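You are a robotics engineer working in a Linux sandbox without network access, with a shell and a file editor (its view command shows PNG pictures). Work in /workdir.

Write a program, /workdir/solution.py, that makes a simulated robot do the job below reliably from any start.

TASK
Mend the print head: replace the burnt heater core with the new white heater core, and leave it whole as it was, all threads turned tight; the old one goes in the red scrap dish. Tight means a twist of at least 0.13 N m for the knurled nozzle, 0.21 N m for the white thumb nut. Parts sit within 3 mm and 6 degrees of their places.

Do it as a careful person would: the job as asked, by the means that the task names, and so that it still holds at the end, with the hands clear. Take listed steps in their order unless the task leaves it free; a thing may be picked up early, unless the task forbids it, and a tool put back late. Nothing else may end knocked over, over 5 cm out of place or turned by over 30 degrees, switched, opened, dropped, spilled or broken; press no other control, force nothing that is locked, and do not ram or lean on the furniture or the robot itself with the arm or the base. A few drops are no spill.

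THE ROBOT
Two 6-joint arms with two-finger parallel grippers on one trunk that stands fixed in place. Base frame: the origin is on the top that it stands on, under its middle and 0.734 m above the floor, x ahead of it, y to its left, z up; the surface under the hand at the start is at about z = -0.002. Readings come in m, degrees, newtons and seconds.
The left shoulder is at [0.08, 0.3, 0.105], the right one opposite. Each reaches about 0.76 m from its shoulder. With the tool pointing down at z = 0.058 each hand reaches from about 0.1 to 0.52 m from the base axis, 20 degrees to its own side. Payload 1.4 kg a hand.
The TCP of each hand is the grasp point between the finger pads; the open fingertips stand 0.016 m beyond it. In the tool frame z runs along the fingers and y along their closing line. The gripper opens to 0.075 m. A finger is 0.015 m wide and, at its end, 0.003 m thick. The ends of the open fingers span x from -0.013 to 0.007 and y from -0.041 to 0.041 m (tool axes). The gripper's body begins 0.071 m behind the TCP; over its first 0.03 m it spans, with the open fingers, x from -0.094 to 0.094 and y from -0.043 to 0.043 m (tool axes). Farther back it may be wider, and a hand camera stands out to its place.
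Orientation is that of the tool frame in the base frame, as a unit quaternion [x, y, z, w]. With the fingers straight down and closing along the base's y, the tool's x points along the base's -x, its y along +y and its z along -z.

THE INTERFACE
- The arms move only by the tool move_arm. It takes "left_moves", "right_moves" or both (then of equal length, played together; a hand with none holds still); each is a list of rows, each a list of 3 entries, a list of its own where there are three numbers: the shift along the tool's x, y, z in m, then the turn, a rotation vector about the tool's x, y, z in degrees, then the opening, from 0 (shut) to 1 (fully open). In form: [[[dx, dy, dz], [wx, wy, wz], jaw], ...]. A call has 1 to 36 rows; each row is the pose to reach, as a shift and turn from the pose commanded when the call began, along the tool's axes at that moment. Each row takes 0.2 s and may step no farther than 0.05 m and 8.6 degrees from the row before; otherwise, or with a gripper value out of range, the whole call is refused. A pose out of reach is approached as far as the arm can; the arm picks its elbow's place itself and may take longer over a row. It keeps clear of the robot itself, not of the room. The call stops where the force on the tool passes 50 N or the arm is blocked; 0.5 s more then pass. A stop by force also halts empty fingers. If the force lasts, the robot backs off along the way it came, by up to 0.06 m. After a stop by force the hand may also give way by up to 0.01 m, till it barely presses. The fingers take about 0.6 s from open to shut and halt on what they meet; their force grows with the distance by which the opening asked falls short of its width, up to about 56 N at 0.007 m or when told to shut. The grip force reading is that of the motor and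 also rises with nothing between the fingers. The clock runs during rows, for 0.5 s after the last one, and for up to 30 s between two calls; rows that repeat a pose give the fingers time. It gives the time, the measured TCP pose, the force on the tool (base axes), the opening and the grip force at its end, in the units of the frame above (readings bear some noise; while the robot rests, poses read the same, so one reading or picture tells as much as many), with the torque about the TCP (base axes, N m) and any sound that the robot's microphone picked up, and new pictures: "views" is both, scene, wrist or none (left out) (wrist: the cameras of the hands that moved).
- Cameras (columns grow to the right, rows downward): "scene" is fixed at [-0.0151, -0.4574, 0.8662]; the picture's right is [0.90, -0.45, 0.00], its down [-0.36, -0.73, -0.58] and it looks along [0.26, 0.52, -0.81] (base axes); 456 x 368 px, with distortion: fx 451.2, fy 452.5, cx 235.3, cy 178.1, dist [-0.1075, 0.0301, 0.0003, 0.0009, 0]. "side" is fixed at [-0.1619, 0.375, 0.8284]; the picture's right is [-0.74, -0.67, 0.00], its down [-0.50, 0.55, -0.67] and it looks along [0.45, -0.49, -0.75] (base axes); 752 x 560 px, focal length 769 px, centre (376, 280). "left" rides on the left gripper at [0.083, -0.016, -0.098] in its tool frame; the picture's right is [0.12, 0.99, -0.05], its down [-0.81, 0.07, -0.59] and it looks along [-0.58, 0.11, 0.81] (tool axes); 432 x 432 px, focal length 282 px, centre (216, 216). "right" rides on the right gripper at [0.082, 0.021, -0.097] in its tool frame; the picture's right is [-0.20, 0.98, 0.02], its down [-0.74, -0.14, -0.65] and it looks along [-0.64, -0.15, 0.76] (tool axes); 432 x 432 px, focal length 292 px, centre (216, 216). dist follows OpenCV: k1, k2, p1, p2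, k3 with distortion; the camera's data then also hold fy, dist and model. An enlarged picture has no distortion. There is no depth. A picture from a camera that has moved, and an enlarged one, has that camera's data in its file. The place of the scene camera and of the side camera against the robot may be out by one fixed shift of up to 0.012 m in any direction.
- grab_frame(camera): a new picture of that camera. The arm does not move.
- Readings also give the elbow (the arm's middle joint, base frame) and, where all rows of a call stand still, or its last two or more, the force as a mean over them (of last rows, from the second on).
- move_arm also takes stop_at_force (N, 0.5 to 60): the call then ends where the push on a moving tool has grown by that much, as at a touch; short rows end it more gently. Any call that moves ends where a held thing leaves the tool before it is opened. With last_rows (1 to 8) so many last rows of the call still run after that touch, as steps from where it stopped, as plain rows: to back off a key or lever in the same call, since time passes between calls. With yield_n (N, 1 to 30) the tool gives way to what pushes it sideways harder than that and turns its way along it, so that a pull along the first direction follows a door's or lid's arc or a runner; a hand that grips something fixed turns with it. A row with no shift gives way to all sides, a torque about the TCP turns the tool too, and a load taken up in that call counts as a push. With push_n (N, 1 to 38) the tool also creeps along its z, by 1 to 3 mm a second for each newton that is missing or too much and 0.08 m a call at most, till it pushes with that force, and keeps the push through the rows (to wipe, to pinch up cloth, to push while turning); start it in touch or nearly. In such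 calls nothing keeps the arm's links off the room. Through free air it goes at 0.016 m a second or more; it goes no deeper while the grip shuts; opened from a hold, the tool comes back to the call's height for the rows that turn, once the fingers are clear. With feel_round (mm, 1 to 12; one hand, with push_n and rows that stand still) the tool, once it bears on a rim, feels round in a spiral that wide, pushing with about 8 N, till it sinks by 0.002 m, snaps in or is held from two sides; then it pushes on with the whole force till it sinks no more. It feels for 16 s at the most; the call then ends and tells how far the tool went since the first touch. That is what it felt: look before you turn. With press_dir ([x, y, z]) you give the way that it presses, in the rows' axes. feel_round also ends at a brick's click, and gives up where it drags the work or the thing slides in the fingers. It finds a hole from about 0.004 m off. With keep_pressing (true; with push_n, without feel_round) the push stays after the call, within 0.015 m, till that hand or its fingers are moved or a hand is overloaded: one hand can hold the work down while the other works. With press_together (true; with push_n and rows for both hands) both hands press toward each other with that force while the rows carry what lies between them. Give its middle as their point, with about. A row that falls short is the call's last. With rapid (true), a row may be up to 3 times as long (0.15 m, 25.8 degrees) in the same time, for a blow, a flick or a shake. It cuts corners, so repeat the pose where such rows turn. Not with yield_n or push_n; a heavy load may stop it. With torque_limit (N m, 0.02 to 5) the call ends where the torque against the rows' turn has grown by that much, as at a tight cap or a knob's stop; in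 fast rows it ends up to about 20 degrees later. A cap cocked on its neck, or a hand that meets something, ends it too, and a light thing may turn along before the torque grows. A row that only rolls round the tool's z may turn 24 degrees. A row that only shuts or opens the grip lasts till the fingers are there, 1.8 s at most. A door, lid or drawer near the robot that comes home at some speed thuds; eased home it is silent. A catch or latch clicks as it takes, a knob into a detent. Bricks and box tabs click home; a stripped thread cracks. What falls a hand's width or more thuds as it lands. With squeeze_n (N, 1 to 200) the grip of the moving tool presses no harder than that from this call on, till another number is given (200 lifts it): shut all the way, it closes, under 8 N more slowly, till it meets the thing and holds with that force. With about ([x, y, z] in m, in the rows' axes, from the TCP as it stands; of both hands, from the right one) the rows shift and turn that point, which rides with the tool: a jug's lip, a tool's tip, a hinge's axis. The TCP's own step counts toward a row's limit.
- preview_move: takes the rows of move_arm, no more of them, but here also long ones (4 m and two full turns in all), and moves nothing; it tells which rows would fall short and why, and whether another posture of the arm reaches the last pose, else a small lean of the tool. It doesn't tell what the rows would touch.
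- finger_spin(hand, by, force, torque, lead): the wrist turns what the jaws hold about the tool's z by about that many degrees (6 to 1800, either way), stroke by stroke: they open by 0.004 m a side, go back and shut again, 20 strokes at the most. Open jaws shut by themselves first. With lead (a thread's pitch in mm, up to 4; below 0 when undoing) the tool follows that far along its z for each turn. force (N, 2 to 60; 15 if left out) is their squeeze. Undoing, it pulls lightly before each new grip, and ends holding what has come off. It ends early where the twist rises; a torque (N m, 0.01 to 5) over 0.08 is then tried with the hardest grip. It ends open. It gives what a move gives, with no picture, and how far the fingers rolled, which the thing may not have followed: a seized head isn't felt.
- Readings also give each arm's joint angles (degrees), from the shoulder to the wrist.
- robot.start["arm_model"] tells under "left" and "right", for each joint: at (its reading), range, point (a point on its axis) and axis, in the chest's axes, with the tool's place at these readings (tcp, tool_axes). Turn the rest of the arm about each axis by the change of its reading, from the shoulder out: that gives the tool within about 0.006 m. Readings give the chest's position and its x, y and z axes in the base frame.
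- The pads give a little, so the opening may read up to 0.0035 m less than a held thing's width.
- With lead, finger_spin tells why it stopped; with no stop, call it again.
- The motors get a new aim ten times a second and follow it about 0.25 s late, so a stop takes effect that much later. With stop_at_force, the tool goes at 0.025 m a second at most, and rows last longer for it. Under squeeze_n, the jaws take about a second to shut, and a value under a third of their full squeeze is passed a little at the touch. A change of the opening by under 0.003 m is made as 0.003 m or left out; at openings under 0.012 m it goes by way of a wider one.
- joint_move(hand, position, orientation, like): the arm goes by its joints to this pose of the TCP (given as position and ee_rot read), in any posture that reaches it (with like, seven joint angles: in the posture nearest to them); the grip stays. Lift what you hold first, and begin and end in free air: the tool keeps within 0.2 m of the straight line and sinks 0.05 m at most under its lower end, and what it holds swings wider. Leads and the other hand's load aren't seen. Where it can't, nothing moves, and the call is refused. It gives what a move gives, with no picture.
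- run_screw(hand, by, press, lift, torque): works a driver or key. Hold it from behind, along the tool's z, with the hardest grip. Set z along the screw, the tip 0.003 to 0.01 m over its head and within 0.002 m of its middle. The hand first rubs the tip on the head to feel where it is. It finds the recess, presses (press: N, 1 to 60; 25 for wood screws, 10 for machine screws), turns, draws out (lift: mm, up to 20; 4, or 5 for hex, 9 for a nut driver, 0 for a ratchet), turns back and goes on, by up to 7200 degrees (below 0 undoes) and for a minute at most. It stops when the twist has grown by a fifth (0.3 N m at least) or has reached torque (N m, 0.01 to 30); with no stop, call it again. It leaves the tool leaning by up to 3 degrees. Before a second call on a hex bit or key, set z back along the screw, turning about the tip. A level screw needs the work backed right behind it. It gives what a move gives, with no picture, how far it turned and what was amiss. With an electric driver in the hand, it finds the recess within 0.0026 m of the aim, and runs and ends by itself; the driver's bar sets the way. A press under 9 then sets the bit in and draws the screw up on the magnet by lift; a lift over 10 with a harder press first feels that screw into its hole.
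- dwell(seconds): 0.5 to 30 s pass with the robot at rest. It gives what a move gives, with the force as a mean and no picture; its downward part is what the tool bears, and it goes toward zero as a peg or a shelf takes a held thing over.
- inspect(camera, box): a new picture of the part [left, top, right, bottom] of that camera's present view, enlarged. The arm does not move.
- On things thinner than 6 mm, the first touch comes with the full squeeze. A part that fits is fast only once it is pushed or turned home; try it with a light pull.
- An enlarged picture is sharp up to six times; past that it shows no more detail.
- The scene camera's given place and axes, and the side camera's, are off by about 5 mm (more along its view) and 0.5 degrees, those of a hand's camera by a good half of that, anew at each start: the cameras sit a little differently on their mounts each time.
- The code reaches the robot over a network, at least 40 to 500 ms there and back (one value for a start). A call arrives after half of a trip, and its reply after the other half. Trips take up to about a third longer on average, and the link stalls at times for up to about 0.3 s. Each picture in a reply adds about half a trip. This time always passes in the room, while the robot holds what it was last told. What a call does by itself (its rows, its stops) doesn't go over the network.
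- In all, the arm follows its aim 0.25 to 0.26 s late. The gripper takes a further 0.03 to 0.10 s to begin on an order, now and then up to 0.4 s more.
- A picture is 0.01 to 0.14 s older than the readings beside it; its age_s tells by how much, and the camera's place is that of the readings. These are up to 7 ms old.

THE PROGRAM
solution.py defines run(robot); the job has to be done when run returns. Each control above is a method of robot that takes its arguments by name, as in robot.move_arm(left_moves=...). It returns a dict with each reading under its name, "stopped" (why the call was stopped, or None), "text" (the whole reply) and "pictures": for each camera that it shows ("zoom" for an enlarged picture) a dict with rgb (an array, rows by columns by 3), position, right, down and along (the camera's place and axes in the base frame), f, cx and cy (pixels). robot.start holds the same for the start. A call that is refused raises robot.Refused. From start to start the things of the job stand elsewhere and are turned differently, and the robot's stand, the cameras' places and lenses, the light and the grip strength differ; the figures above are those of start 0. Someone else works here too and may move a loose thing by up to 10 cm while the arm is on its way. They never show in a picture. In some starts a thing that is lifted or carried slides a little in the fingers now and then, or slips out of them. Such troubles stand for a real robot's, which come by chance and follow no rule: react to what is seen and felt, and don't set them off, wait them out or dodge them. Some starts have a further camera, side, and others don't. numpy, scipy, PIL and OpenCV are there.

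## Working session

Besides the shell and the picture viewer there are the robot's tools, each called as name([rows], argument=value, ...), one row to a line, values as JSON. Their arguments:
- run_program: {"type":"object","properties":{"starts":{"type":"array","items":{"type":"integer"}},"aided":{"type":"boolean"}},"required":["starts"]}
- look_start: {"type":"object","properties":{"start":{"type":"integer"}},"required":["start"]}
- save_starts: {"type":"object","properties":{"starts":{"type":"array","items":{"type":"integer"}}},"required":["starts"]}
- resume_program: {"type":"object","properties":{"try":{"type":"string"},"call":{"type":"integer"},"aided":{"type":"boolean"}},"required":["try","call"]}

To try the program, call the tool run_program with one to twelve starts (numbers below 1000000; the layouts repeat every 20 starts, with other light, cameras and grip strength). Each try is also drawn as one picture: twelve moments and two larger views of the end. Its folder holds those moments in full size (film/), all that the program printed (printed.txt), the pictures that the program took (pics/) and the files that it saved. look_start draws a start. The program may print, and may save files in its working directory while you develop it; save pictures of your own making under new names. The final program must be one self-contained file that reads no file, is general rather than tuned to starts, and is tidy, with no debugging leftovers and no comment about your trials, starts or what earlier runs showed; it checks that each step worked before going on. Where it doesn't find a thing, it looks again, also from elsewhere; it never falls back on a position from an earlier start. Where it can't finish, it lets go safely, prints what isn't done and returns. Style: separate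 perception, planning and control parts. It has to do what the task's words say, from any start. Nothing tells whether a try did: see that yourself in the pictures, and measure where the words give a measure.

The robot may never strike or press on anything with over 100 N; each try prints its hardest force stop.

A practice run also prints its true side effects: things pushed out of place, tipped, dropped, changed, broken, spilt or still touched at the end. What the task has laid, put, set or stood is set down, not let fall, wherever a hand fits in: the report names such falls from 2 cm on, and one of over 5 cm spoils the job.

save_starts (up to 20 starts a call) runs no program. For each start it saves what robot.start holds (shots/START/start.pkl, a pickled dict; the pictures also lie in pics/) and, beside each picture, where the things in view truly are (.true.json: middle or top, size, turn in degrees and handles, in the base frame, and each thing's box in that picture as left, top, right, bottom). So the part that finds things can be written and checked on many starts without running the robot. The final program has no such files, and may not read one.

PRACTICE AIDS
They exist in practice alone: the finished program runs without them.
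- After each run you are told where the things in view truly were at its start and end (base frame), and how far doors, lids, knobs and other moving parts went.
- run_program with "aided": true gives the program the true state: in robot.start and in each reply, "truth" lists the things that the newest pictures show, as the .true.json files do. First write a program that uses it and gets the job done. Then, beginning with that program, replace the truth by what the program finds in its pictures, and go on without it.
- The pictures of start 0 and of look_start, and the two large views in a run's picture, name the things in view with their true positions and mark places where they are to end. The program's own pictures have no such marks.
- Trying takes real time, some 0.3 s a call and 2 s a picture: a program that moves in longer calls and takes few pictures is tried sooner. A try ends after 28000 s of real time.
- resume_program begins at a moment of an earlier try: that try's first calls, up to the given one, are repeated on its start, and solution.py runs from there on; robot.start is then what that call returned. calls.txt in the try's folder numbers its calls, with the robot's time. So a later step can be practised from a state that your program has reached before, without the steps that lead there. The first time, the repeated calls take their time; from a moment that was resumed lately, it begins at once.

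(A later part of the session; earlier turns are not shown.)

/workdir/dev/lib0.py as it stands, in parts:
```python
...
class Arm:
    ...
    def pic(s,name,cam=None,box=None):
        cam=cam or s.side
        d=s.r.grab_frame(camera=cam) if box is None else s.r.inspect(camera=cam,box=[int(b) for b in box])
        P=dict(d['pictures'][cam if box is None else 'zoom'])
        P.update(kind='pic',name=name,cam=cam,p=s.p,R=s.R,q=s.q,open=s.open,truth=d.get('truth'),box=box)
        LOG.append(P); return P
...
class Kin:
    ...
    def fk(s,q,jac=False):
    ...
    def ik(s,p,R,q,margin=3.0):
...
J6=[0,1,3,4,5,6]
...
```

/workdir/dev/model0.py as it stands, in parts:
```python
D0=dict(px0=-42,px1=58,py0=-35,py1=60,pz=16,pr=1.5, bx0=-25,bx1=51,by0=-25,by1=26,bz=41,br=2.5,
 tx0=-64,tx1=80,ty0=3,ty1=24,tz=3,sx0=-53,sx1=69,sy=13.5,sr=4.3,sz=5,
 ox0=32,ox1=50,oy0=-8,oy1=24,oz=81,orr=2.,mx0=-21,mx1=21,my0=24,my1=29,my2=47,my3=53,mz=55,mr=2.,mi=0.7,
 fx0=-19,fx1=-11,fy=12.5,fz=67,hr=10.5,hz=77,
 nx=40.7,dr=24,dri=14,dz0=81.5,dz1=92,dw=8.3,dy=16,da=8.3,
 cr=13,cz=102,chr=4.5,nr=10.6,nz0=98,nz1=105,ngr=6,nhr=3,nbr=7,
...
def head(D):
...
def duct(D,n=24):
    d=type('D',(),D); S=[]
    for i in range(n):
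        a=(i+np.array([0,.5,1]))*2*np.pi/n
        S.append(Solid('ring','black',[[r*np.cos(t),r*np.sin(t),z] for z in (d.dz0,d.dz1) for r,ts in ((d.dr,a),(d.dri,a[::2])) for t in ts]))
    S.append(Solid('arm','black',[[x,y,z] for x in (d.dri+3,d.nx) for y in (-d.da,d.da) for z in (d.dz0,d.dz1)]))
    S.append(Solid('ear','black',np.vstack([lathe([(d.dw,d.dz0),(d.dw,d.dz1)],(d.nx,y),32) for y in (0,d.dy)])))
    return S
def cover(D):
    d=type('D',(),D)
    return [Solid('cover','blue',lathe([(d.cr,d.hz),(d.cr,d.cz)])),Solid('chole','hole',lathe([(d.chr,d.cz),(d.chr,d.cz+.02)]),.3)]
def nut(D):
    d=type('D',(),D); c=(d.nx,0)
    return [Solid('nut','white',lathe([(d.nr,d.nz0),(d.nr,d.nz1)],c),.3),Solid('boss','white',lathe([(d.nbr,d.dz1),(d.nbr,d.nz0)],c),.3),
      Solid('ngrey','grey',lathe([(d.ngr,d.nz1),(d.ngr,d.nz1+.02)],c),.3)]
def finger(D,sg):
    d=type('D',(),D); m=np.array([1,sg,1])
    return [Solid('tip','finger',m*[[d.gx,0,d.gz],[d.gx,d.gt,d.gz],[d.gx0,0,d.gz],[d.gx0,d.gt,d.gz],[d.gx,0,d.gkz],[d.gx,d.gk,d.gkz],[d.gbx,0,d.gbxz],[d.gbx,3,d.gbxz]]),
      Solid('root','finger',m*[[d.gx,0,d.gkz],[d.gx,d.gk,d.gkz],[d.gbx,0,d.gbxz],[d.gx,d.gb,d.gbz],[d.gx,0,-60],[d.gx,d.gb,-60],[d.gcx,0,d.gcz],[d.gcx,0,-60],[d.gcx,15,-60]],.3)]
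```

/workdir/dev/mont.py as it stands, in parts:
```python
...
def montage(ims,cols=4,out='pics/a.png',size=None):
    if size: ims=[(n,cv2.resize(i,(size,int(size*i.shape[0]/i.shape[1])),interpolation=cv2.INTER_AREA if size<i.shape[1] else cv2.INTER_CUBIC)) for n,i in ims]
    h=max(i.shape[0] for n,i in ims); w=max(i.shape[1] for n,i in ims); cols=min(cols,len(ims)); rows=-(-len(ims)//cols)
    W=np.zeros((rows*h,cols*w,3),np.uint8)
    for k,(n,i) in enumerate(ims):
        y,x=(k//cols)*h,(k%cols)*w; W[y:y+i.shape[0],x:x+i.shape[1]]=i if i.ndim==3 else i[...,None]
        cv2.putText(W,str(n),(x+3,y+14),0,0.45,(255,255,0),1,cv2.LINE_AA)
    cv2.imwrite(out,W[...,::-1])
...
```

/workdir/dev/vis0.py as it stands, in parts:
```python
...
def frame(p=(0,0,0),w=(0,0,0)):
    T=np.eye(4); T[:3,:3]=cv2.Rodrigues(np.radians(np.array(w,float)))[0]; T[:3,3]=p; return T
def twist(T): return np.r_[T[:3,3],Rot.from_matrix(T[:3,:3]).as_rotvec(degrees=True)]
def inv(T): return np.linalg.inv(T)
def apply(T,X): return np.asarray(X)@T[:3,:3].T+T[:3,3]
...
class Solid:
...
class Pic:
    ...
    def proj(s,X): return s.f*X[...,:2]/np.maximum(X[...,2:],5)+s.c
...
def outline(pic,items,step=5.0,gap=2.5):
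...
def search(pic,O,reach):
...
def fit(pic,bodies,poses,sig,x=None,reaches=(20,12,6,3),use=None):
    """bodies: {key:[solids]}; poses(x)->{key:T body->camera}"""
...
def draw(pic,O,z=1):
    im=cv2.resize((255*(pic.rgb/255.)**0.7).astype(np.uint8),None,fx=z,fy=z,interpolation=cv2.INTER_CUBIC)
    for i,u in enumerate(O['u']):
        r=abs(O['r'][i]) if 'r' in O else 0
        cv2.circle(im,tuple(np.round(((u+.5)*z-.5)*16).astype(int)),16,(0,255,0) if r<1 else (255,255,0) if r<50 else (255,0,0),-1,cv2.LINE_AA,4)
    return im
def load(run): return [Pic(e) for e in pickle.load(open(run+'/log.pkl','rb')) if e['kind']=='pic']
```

View /workdir/pics/a.png

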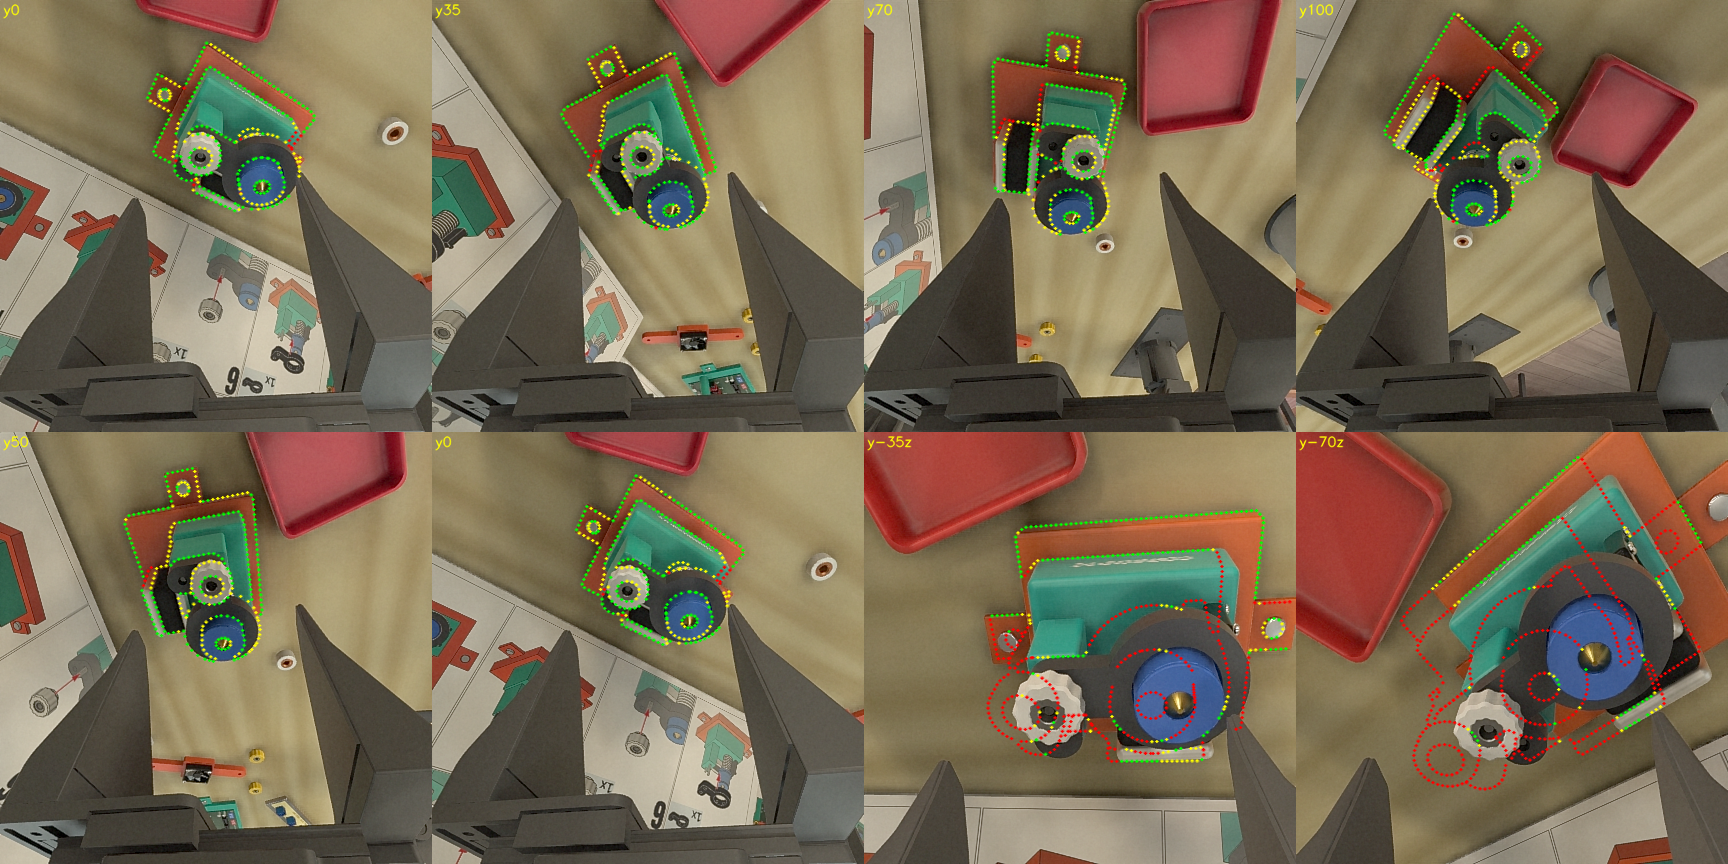

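```bash
cd /workdir; cat > dev/bundle.py <<'E'
from vis0 import *
def bundle(blocks,G,SIG,D,DSIG,reaches,G0=None,D0=None,verbose=True):
    """blocks: dict(pic,bodies(D)->dict,poses(G)->dict,names,use,tag)"""
    G0=G0 or {k:np.zeros_like(v) for k,v in G.items()}; D0=D0 or dict(D)
    dn=list(DSIG); off={}; n=len(dn)
    for k in SIG: off[k]=n; n+=len(G[k])
    for reach in reaches:
        cache={}
        for b in blocks:
            if b['bodies'] not in cache:
                B=b['bodies'](D); V=np.vstack([S.V for k in B for S in B[k]]); dV=[]
                for nme in dn:
                    B2=b['bodies']({**D,nme:D[nme]+.01}); dV.append((np.vstack([S.V for k in B2 for S in B2[k]])-V)/.01)
                cache[b['bodies']]=(B,np.array(dV).reshape(len(dn),len(V),3),np.cumsum([0]+[len(S.V) for k in B for S in B[k]]))
        lin=[]
        for b in blocks:
            B,dV,st=cache[b['bodies']]; P=b['poses'](G); pic=b['pic']; items=[(S,P[k],k) for k in B for S in B[k]]
            O=outline(pic,items); O['key']=np.array([it[2] for it in items])[O['k']]; O['w']=np.array([it[0].w for it in items])[O['k']]
            O['name']=np.array([it[0].name for it in items])[O['k']]
            O={k:v[np.isin(O['key'],b['use'])] for k,v in O.items()}; O=search(pic,O,reach); g=O['good']; o={k:v[g] for k,v in O.items()}
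            grp=[(k,np.flatnonzero(o['key']==k)) for k in b['use']]
            def res(P,X):
                Y=np.empty_like(X)
                for k,i in grp: Y[...,i,:]=apply(P[k],X[...,i,:])
                return ((pic.proj(Y)-o['m'])*o['n']).sum(-1)
            r=res(P,o['X']); t=o['t'][:,None]
            dX=dV[:,st[o['k']]+o['i']]*(1-t)+dV[:,st[o['k']]+o['j']]*t
            J=list((res(P,o['X']+.01*dX)-r)/.01); idx=list(range(len(dn)))
            for k in b['names']:
                for i,e in enumerate(np.eye(len(G[k]))): J.append((res(b['poses']({**G,k:G[k]+1e-3*e}),o['X'])-r)/1e-3); idx.append(off[k]+i)
            lin.append((r,np.array(J).T,np.array(idx),o['w']*b.get('w',1))); b['O']=O
        x=np.r_[[D[k]-D0[k] for k in dn],np.concatenate([G[k]-G0[k] for k in SIG])]; sg=np.r_[[DSIG[k] for k in dn],np.concatenate([SIG[k] for k in SIG])]; dx=np.zeros(n)
        for it in range(5):
            H=np.diag(1/sg**2); gr=x/sg**2; c=reach/3
            for r,J,idx,w in lin:
                W=0.3*w/(1+((r+J@dx[idx])/c)**2)**1.5; H[np.ix_(idx,idx)]+=J.T@(J*W[:,None]); gr[idx]+=J.T@(W*r)
            dx=-np.linalg.solve(H,gr)
        for i,k in enumerate(dn): D[k]+=dx[i]
        for k in SIG: G[k]=G[k]+dx[off[k]:off[k]+len(G[k])]
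        for b,(r,J,idx,w) in zip(blocks,lin): b['O']['r']=np.full(len(b['O']['u']),99.); b['O']['r'][b['O']['good']]=r+J@dx[idx]
    allr=np.concatenate([b['O']['r'] for b in blocks]); sd=np.sqrt(np.diag(np.linalg.inv(H)))
    if verbose:
        print('inl',(abs(allr)<1).mean().round(3),'med',np.median(abs(allr)).round(3)); print(', '.join('%s=%.2f'%(k,D[k])+('' if sd[i]<.15 else '(?)') for i,k in enumerate(dn)))
def scale(v): return np.diag([1+v[0]/100,1+v[0]/100,1+v[1]/100,1])
def about(x,c): return frame(c)@frame(x[:3],x[3:6])@frame(-np.array(c))
def fr(x): return frame(x[:3],x[3:6])
def truth_head(run):
    S=pickle.load(open(run+'/log.pkl','rb'))[0]['start']; T={t['name']:t for t in S['truth'] if 'centre' in t}
    c=T['silicone cover']; z0=T['print head leaflet']['foot_top_z'][0]*1e3
    return frame((c['centre'][0]*1e3,c['centre'][1]*1e3,z0),(0,0,c['yaw'])),np.array([T['black fan duct']['size'][0]/.073,(T['white thumb nut']['foot_top_z'][1]*1e3-z0)/105])*100-100,S
E
cat > dev/t2.py <<'E'
import sys; sys.path.insert(0,'dev')
from bundle import *; from mont import montage
exec(open('dev/model0.py').read())
np.set_printoptions(precision=2,suppress=True,linewidth=170)
def bodies(D): return dict(head=head(D),duct=duct(D),cover=cover(D),nut=nut(D),fa=finger(D,1),fb=finger(D,-1))
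D=dict(D0); G={}; SIG={}; blocks=[]; use=['head','duct','cover','nut']; B=bodies(D)
for s in (0,16,8):
    run='runs/005_start%d'%s; L=load(run); TH,sc,_=truth_head(run); G['s%d'%s]=sc; SIG['s%d'%s]=[.001,2] if s==0 else [.001,2]
    G['d%d'%s]=np.zeros(6); SIG['d%d'%s]=[.01,.01,.01,.5,.5,.5]; err=np.eye(4)
    for i in range(4,26,2):
        p=L[i]; E=inv(p.T)@p.tool; nm='v%d_%d'%(s,i)
        def poses(G,p=p,E=E,nm=nm,s=s,TH=TH):
            T=E@inv(p.tool@fr(G[nm]))@TH; S=scale(G['s%d'%s])
            return dict(head=T@S,cover=T@S,nut=T@S,duct=T@about(G['d%d'%s],apply(S,(41,0,87)))@S,fa=E@frame((0,p.open/2,0)),fb=E@frame((0,-p.open/2,0)))
        x,H,O=fit(p,B,lambda x:poses({**G,nm:x}),[18,18,18,5,5,5],x=twist(inv(p.tool)@err@p.tool),reaches=(40,30,20,12,8,6,4),use=use)
        err=p.tool@fr(x)@inv(p.tool); G[nm]=x; SIG[nm]=[50]*6
        for q in (p,L[i+1]): blocks.append(dict(pic=q,bodies=bodies,poses=poses,names=[nm,'s%d'%s,'d%d'%s],use=use,tag=nm))
G0={k:(v.copy() if k[0]=='s' else 0*v) for k,v in G.items()}; SIG['s0']=[.001,.001]
bundle(blocks,G,SIG,D,{k:(.3 if k in('pr','br','orr','mr','mi') else 2) for k in D if k[0]!='g'},(10,8,8,6,6,4,4,3,3,3),G0=G0)
for k in G:
    if k[0]!='v': print(k,G[k],G0[k])
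pickle.dump((D,G),open('dev/cal1.pkl','wb'))
montage([(b['tag'],draw(b['pic'],b['O'],1.4)) for b in blocks[3::12]],3)
E
time python3 dev/t2.py
```

```text
inl 0.864 med 0.259
px0=-40.54(?), px1=60.56(?), py0=-34.39(?), py1=62.91(?), pz=12.94(?), pr=2.01(?), bx0=-26.38(?), bx1=52.72(?), by0=-24.34(?), by1=24.54(?), bz=45.20(?), br=3.14, tx0=-62.71(?), tx1=82.75(?), ty0=2.41(?), ty1=26.14(?), tz=3.25(?), sx0=-53.06(?), sx1=72.90(?), sy=14.48(?), sr=4.39, sz=6.36(?), ox0=31.75(?), ox1=49.82(?), oy0=-10.07(?), oy1=23.46(?), oz=80.15(?), orr=2.06(?), mx0=-20.92(?), mx1=20.73(?), my0=24.48(?), my1=30.50(?), my2=46.94(?), my3=53.76(?), mz=53.83(?), mr=2.16(?), mi=0.74, fx0=-20.33(?), fx1=-11.04(?), fy=12.52(?), fz=67.04(?), hr=10.57(?), hz=77.00(?), nx=40.62(?), dr=23.31(?), dri=14.59, dz0=80.44(?), dz1=90.63(?), dw=8.59, dy=16.24, da=9.03, cr=13.73, cz=100.63(?), chr=4.77, nr=10.91, nz0=95.31(?), nz1=103.44(?), ngr=5.56, nhr=3.00(?), nbr=7.00(?)
s0 [ 0. -0.] [0. 0.]
d0 [-0.    0.    0.   -0.1  -0.83 -0.13] [0. 0. 0. 0. 0. 0.]
s16 [-1.37 10.5 ] [-1.37 11.43]
d16 [-0.    0.   -0.    0.01 -1.05 -0.06] [0. 0. 0. 0. 0. 0.]
s8 [-9.59  5.66] [-9.59  6.67]
d8 [-0.   -0.   -0.   -0.59 -1.25 -0.04] [0. 0. 0. 0. 0. 0.]
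real	0m27.924s
user	0m50.627s
sys	0m1.732s
```

View /workdir/pics/a.png

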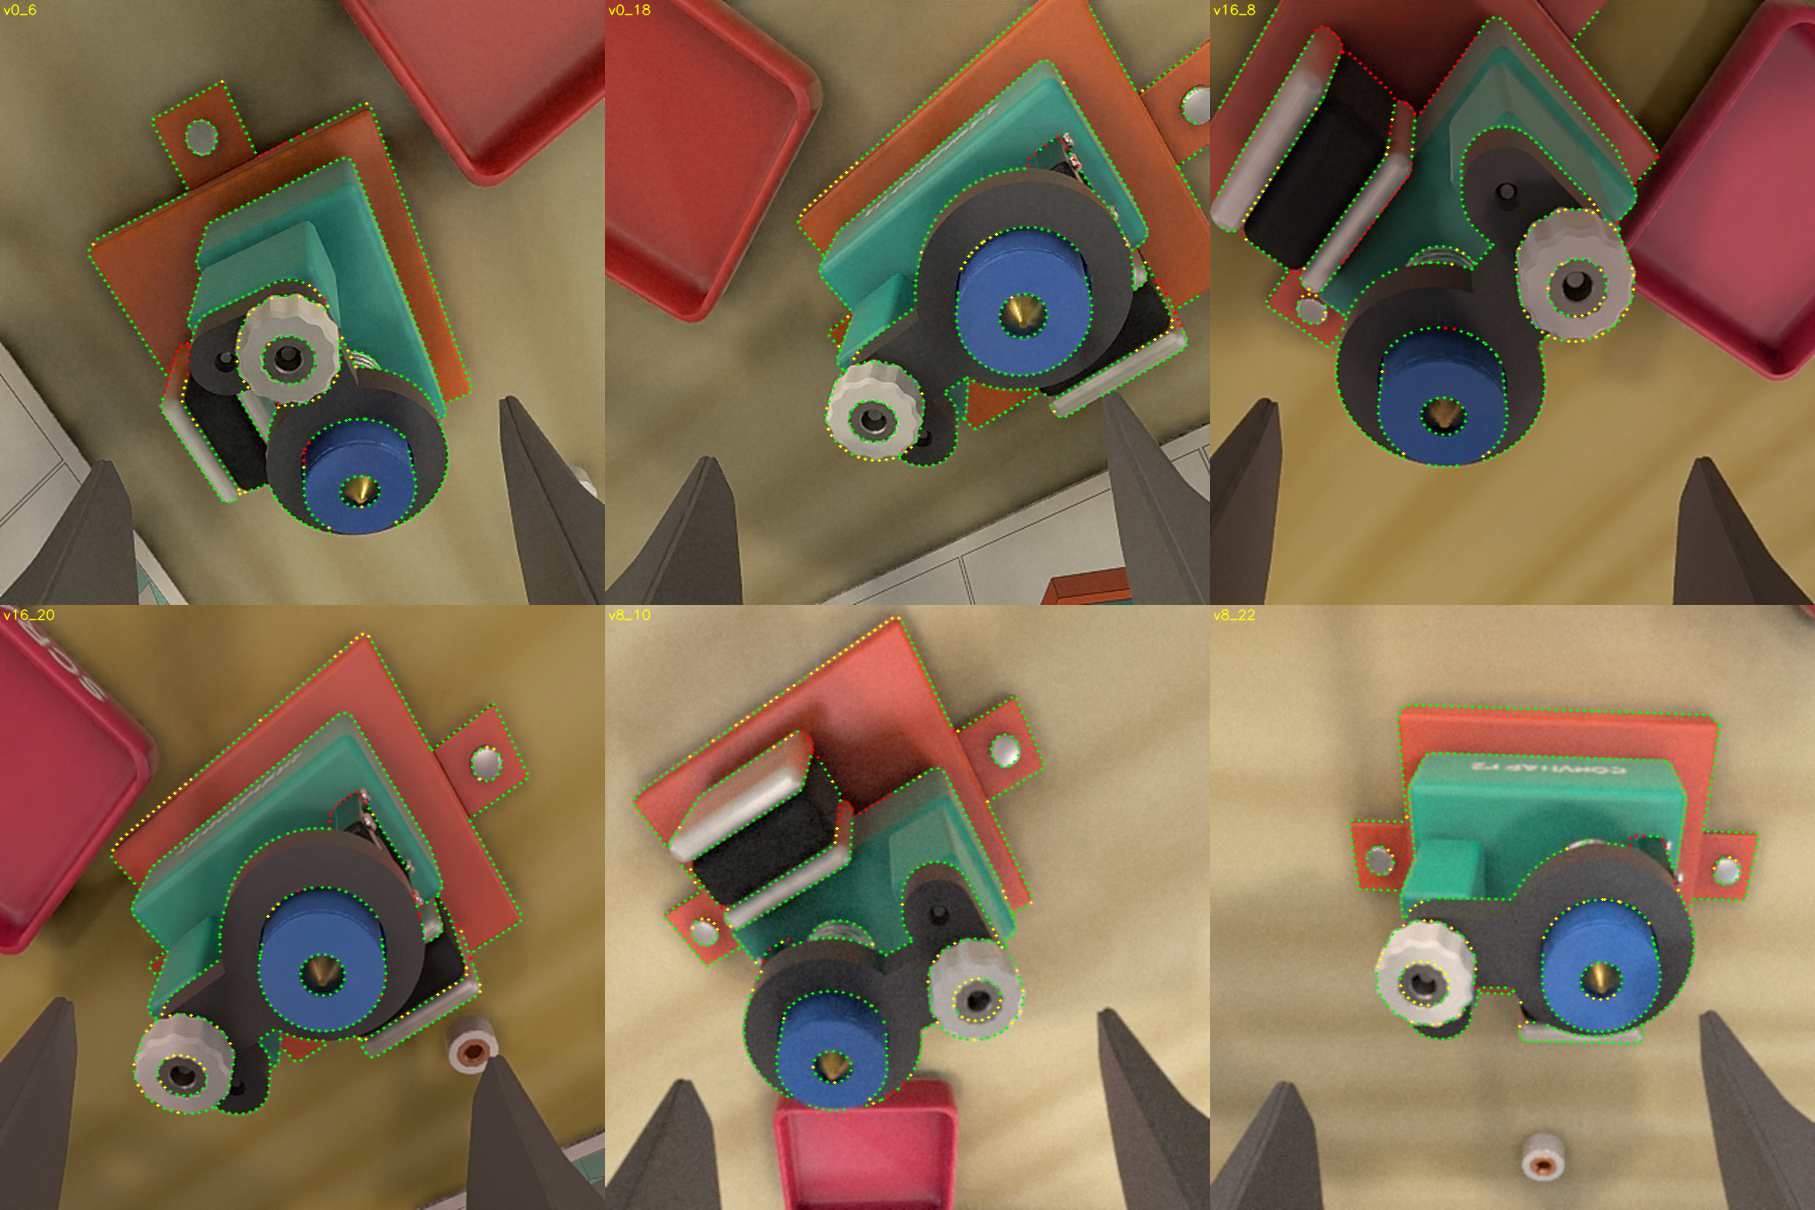

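```bash
cd /workdir; cat > dev/t3.py <<'E'
import sys,glob; sys.path.insert(0,'dev')
from bundle import *; from mont import montage
np.set_printoptions(precision=2,suppress=True,linewidth=170)
D=dict(x=6.,z=16.,t=2.8,x0=-4.5,z0=16.,kx=6.,ky=7.,kz=-8.,bx=6.,by=21.,bz=-42.,ax=-26.,az=-8.,cx=-52.,cz=-28.,cy=0.,ay=0.,dx=-80,dz=-38,ey=22.,p=0.)
def finger(D,sg):
    d=type('D',(),D); m=np.array([1,sg,1])
    return [Solid('tip','finger',m*[[d.x-.3,d.p,d.z-.5],[d.x,.5*d.t,d.z],[d.x,d.t,d.z-.3],[d.x0,d.p,d.z0],[d.x0,d.t,d.z0],[d.kx,0,d.kz],[d.kx,d.ky,d.kz],[d.ax,d.ay,d.az],[d.ax,3,d.az]]),
      Solid('mid','finger',m*[[d.kx,0,d.kz],[d.kx,d.ky,d.kz],[d.ax,d.ay,d.az],[d.bx,d.by,d.bz],[d.bx,2,-55],[d.bx,d.ey,-55],[d.cx,d.cy,d.cz],[d.cx,2,-55],[d.cx,15,-55]],.5),
      Solid('root','finger',m*[[d.cx,d.cy,d.cz],[d.dx,2,d.dz],[d.dx,2,-55],[d.cx,2,-55],[d.cx,15,-55]],0),
      Solid('rail','finger',m*box(-90,18,-40,25,-70,-56,.1),0)]
def bodies(D): return dict(fa=finger(D,1),fb=finger(D,-1))
sets={}
for f in sorted(glob.glob('shots/*/start.pkl')):
    S=pickle.load(open(f,'rb'))
    for h in ('left','right'):
        sets[f.split('/')[1]+h]=[Pic({**S['pictures'][h],'p':np.array(S[h+'_position']),'R':Rot.from_quat(S[h+'_ee_rot']).as_matrix(),'open':S[h+'_opening']})]
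sets['0right']+=load('runs/005_start0')[:3]+load('runs/006_start0')[6:]; sets['16left']+=load('runs/005_start16')[:3]; sets['8right']+=load('runs/005_start8')[:3]
G={};SIG={};blocks=[];B=bodies(D)
for k,L in sets.items():
    E=inv(L[-1].tool)@L[-1].T
    for i,p in enumerate(L):
        def poses(G,p=p,k=k,E=E):
            x=G[k]; T=inv(about(x,E[:3,3])@E); return dict(fa=T@frame((0,p.open/2+x[6],0)),fb=T@frame((0,-p.open/2-x[6],0)))
        if i==0:
            SIG[k]=[2,2,2,.25,.25,.25,.1]; G[k]=fit(p,B,lambda x:poses({k:x}),SIG[k],reaches=(16,10,6))[0]
        blocks.append(dict(pic=p,bodies=bodies,poses=poses,names=[k],use=['fa','fb'],tag=k))
bundle(blocks,G,SIG,D,{k:dict(z=.1,p=.02,ay=.3,cy=1,dx=.01,dz=.01).get(k,3) for k in D},(8,8,6,6,4,4,3,3,3))
A=np.array(list(G.values())); print(A.mean(0),A.std(0),abs(A).max(0)); print(G['0right'],G['16left'],G['8right'])
pickle.dump((D,G),open('dev/cal2.pkl','wb'))
montage([(b['tag'],draw(b['pic'],b['O'])) for b in blocks if b['tag']=='0right'],4)
E
time python3 dev/t3.py
cat > dev/t4.py <<'E'
import sys,glob; sys.path.insert(0,'dev')
from bundle import *; from lib0 import Kin,J6
from scipy.optimize import least_squares
np.set_printoptions(precision=2,suppress=True,linewidth=170)
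D,G=pickle.load(open('dev/cal1.pkl','rb')); D2,G2=pickle.load(open('dev/cal2.pkl','rb'))
for s,side in ((0,'right'),(16,'left'),(8,'right')):
    run='runs/005_start%d'%s; L=load(run); TH,sc,S=truth_head(run); K=Kin(S,side); obs=[]
    for i in range(4,26,2):
        p=L[i]; E=inv(p.tool)@p.T; C=inv(TH)@p.tool@fr(G['v%d_%d'%(s,i)])@E
        obs.append((K.ik(p.e['p'],p.e['R'],p.e['q'][J6],-5),C,p))
    def grav(q):
        p,R,J,P=K.fk(q,True); ms=[(1.2,(P[1]+P[2])/2,1),(1.0,(P[2]+P[3])/2,2),(.4,P[3],2),(.4,P[4],3),(.4,P[5],4),(.7,p+R@[-.03,0,-.09],5)]
        return np.array([sum(np.cross(c-P[j],[0,0,-9.8*m])@J[3:,j] for m,c,k in ms if k>=j) for j in range(6)])
    tq=[grav(o[0]) for o in obs]
    def res(x,show=False):
        r=[]; Et=about(x[6:12],E[:3,3])@E
        for (q,C,p),t in zip(obs,tq):
            pp,R=K.fk(q+x[:6]+x[17:23]*t); T=np.eye(4); T[:3,:3]=R; T[:3,3]=pp*1e3; C=C.copy(); C[:3,3]*=1+x[12]/100
            M=frame(x[13:16])@TH@frame(w=(0,0,x[16]))@C@inv(Et); e=np.r_[M[:3,3]-T[:3,3],twist(M@inv(T))[3:]]; r.append(e/[.3,.3,.3,.15,.15,.15])
            if show: print('   ',q.round(0),'true-read',M[:3,3]-p.tool[:3,3],twist(M@inv(p.tool))[3:],'res',e)
        return np.r_[np.ravel(r),x[:6]/2,(x[6:12]-G2['%d%s'%(s,side)][:6])/[.5,.5,.5,.2,.2,.2],x[12]/3,x[13:17]/.4,x[17:]/[.1,.3,.3,1,1,1]]
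    x=least_squares(res,np.zeros(23)).x; print(s,'off',x[:6],'sag',x[17:],'he',x[6:12],'scale',x[12],x[13:17],tq[0]); res(x,True)
E
python3 dev/t4.py
```

```text
inl 0.826 med 0.186
x=6.14(?), z=15.95, t=2.97, x0=-4.79(?), z0=15.34(?), kx=6.39(?), ky=7.71, kz=-11.61(?), bx=6.41(?), by=20.66(?), bz=-42.52(?), ax=-20.39(?), az=-1.71(?), cx=-46.95(?), cz=-30.72(?), cy=2.33(?), ay=0.14, dx=-80.00, dz=-38.00, ey=25.63(?), p=0.00
[-0.1   0.53  0.39 -0.03  0.01 -0.01  0.  ] [1.92 1.89 2.36 0.09 0.06 0.07 0.03] [5.36 4.09 6.58 0.28 0.17 0.21 0.13]
[-0.61 -2.91  0.39  0.12 -0.11 -0.17 -0.13] [ 0.48  4.09 -1.08 -0.02 -0.06 -0.04 -0.01] [ 0.07  1.9   1.84  0.05  0.17 -0.07  0.03]
0 off [-2.34  2.25 -0.69  1.98 -0.81  0.07] sag [ 0.   -0.06  0.23  0.71 -0.27 -0.02] he [-1.79 -2.19  0.15  0.18 -0.23 -0.48] scale -2.6855048202509115 [-0.38 -0.27 -0.2  -0.69] [ 0.   10.13  5.96  0.13 -0.    0.  ]
    [49. 27. 65. 85. 90.  0.] true-read [  2.7  -15.42  -9.99] [-2.74  3.56 -2.5 ] res [ 0.5  -0.03  0.05 -0.07  0.06 -0.1 ]
    [ 53.  27.  67.  85.  90. -31.] true-read [  2.48 -15.97 -10.54] [-2.98  3.27 -2.44] res [-0.1   0.08 -0.1  -0.09 -0.03 -0.01]
    [ 55.  23.  72.  85.  90. -63.] true-read [  3.19 -16.97 -11.69] [-3.07  3.22 -2.5 ] res [ 0.34 -0.44 -0.29  0.01  0.05 -0.06]
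    [ 56.  18.  79.  83.  90. -93.] true-read [  2.57 -17.42 -13.25] [-3.06  3.14 -2.47] res [-0.23 -0.52 -0.49  0.13 -0.04 -0.02]
    [ 54.  25.  69.  85.  90. -45.] true-read [  2.36 -15.7  -11.16] [-3.04  3.28 -2.25] res [-0.42  0.55 -0.26 -0.03  0.05  0.18]
    [49. 28. 65. 85. 90. -0.] true-read [  1.82 -15.07  -9.84] [-2.8   3.51 -2.19] res [-0.46  0.37  0.19 -0.1   0.04  0.21]
    [46. 27. 67. 85. 90. 31.] true-read [  1.73 -14.25  -9.73] [-2.45  3.63 -2.29] res [-0.19  0.55  0.08 -0.   -0.02  0.13]
    [43. 23. 72. 85. 90. 63.] true-read [  1.34 -13.87 -10.  ] [-2.34  3.75 -2.41] res [-0.32  0.48  0.26 -0.07 -0.05  0.04]
    [42. 19. 79. 83. 90. 93.] true-read [  1.05 -14.49 -11.29] [-2.22  3.75 -2.44] res [-0.38 -0.02  0.2   0.07 -0.14  0.01]
    [44. 26. 68. 85. 90. 45.] true-read [  2.39 -14.98  -9.74] [-2.39  3.63 -2.69] res [ 0.61 -0.43  0.23 -0.06 -0.11 -0.26]
    [49. 28. 65. 85. 90.  0.] true-read [  3.1  -15.81  -9.73] [-2.81  3.56 -2.47] res [ 0.88 -0.45  0.24 -0.14  0.07 -0.06]
16 off [ 0.96  2.81 -1.47  0.32  3.05 -1.74] sag [-0.   -0.13  0.21  1.02 -1.16  0.  ] he [-0.6   4.45 -1.29  0.07 -0.4  -0.11] scale -2.4177151371583236 [-0.57  0.25 -0.23 -0.22] [ 0.    9.49  5.96  0.13  0.   -0.  ]
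    [21. 23. 70. 85. 90.  0.] true-read [ 2.25  4.43 -7.03] [ 3.66  0.59 -2.62] res [ 0.46  0.27  0.28  0.1  -0.02 -0.  ]
    [17. 22. 71. 85. 90. 31.] true-read [ 0.56  3.79 -8.83] [ 3.47  0.92 -2.88] res [ 0.11 -0.49 -0.26  0.04  0.06 -0.21]
    [14. 19. 76. 85. 90. 63.] true-read [-0.96  3.49 -9.84] [ 3.43  1.05 -2.88] res [-0.32 -0.41 -0.09  0.13 -0.06 -0.13]
    [13. 14. 82. 84. 90. 92.] true-read [ -1.82   3.04 -10.68] [ 3.29  1.11 -2.97] res [-0.58 -0.29 -0.06 -0.03 -0.17 -0.21]
    [15. 21. 73. 85. 90. 45.] true-read [ 0.3   4.78 -8.71] [ 3.49  1.04 -2.59] res [0.38 0.6  0.44 0.12 0.02 0.1 ]
    [21. 23. 69. 85. 90.  0.] true-read [ 2.26  4.5  -6.89] [ 3.53  0.66 -2.48] res [ 0.44  0.35  0.36 -0.01  0.05  0.16]
    [ 25.  23.  71.  85.  90. -31.] true-read [ 3.59  3.81 -6.29] [ 3.55  0.44 -2.41] res [ 0.5   0.35 -0.2  -0.06  0.09  0.27]
    [ 27.  19.  76.  85.  90. -63.] true-read [ 4.08  3.13 -5.9 ] [ 3.57  0.29 -2.6 ] res [ 0.19  0.63 -0.33 -0.07  0.06  0.17]
    [ 28.  14.  82.  84.  90. -92.] true-read [ 3.18  2.32 -6.29] [ 3.75  0.22 -2.66] res [-0.47  0.46 -0.27  0.02 -0.1   0.1 ]
    [ 26.  21.  73.  85.  90. -45.] true-read [ 3.28  2.3  -5.73] [ 3.61  0.36 -2.82] res [-0.23 -0.76  0.09 -0.03  0.08 -0.12]
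    [21. 23. 70. 85. 90. -0.] true-read [ 1.72  3.28 -7.09] [ 3.59  0.67 -2.76] res [-0.14 -0.85  0.15  0.04  0.09 -0.12]
8 off [-1.26  1.33 -0.28  0.26  0.8  -0.06] sag [ 0.   -0.08  0.21  1.4  -0.07 -0.  ] he [-0.14  2.09  1.81  0.01 -0.03 -0.14] scale -2.0807464796114132 [-0.23 -0.2  -0.02 -0.27] [0.   7.01 5.98 0.06 0.   0.  ]
    [53.  7. 93. 81. 90.  0.] true-read [ 4.07 -8.86 -6.03] [-2.25  0.64 -1.21] res [ 0.5  -0.33  0.16 -0.13  0.03 -0.01]
    [ 58.   6.  94.  81.  90. -30.] true-read [ 4.42 -8.97 -6.45] [-2.2   0.49 -1.34] res [ 0.43 -0.31 -0.4  -0.02  0.05 -0.15]
    [ 62.   2.  98.  81.  90. -61.] true-read [ 4.4  -9.28 -6.98] [-2.24  0.5  -1.25] res [ 0.15 -0.48 -0.65  0.05  0.17 -0.07]
    [ 63.  -3. 103.  80.  90. -90.] true-read [ 4.05 -9.32 -7.42] [-2.48  0.17 -1.36] res [-0.16 -0.22 -0.37 -0.05 -0.18 -0.17]
    [ 60.   4.  96.  80.  90. -43.] true-read [ 3.41 -8.32 -6.54] [-2.25  0.4  -1.01] res [-0.7   0.39 -0.4  -0.01  0.02  0.18]
    [54.  7. 93. 81. 90. -0.] true-read [ 3.28 -7.96 -5.88] [-2.16  0.63 -0.98] res [-0.32  0.55  0.28 -0.05  0.04  0.21]
    [49.  6. 94. 81. 90. 30.] true-read [ 2.99 -8.07 -6.61] [-2.12  0.72 -1.02] res [-0.11  0.43  0.04 -0.04 -0.07  0.17]
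    [45.  1. 99. 80. 90. 61.] true-read [ 2.34 -8.3  -7.2 ] [-2.13  0.89 -1.08] res [-0.22  0.27  0.25 -0.04 -0.12  0.12]
    [ 44.  -3. 103.  80.  90.  90.] true-read [ 1.72 -8.5  -8.02] [-2.11  1.03 -1.15] res [-0.45  0.26  0.28  0.05 -0.13  0.04]
    [47.  4. 96. 81. 90. 43.] true-read [ 3.29 -8.87 -6.51] [-2.12  0.77 -1.41] res [ 0.48 -0.35  0.44 -0.06 -0.13 -0.21]
    [53.  7. 93. 81. 90.  0.] true-read [ 4.08 -8.63 -5.8 ] [-2.18  0.55 -1.27] res [ 0.52 -0.1   0.38 -0.08 -0.06 -0.08]
real	0m4.139s
user	0m3.965s
sys	0m0.433s
```

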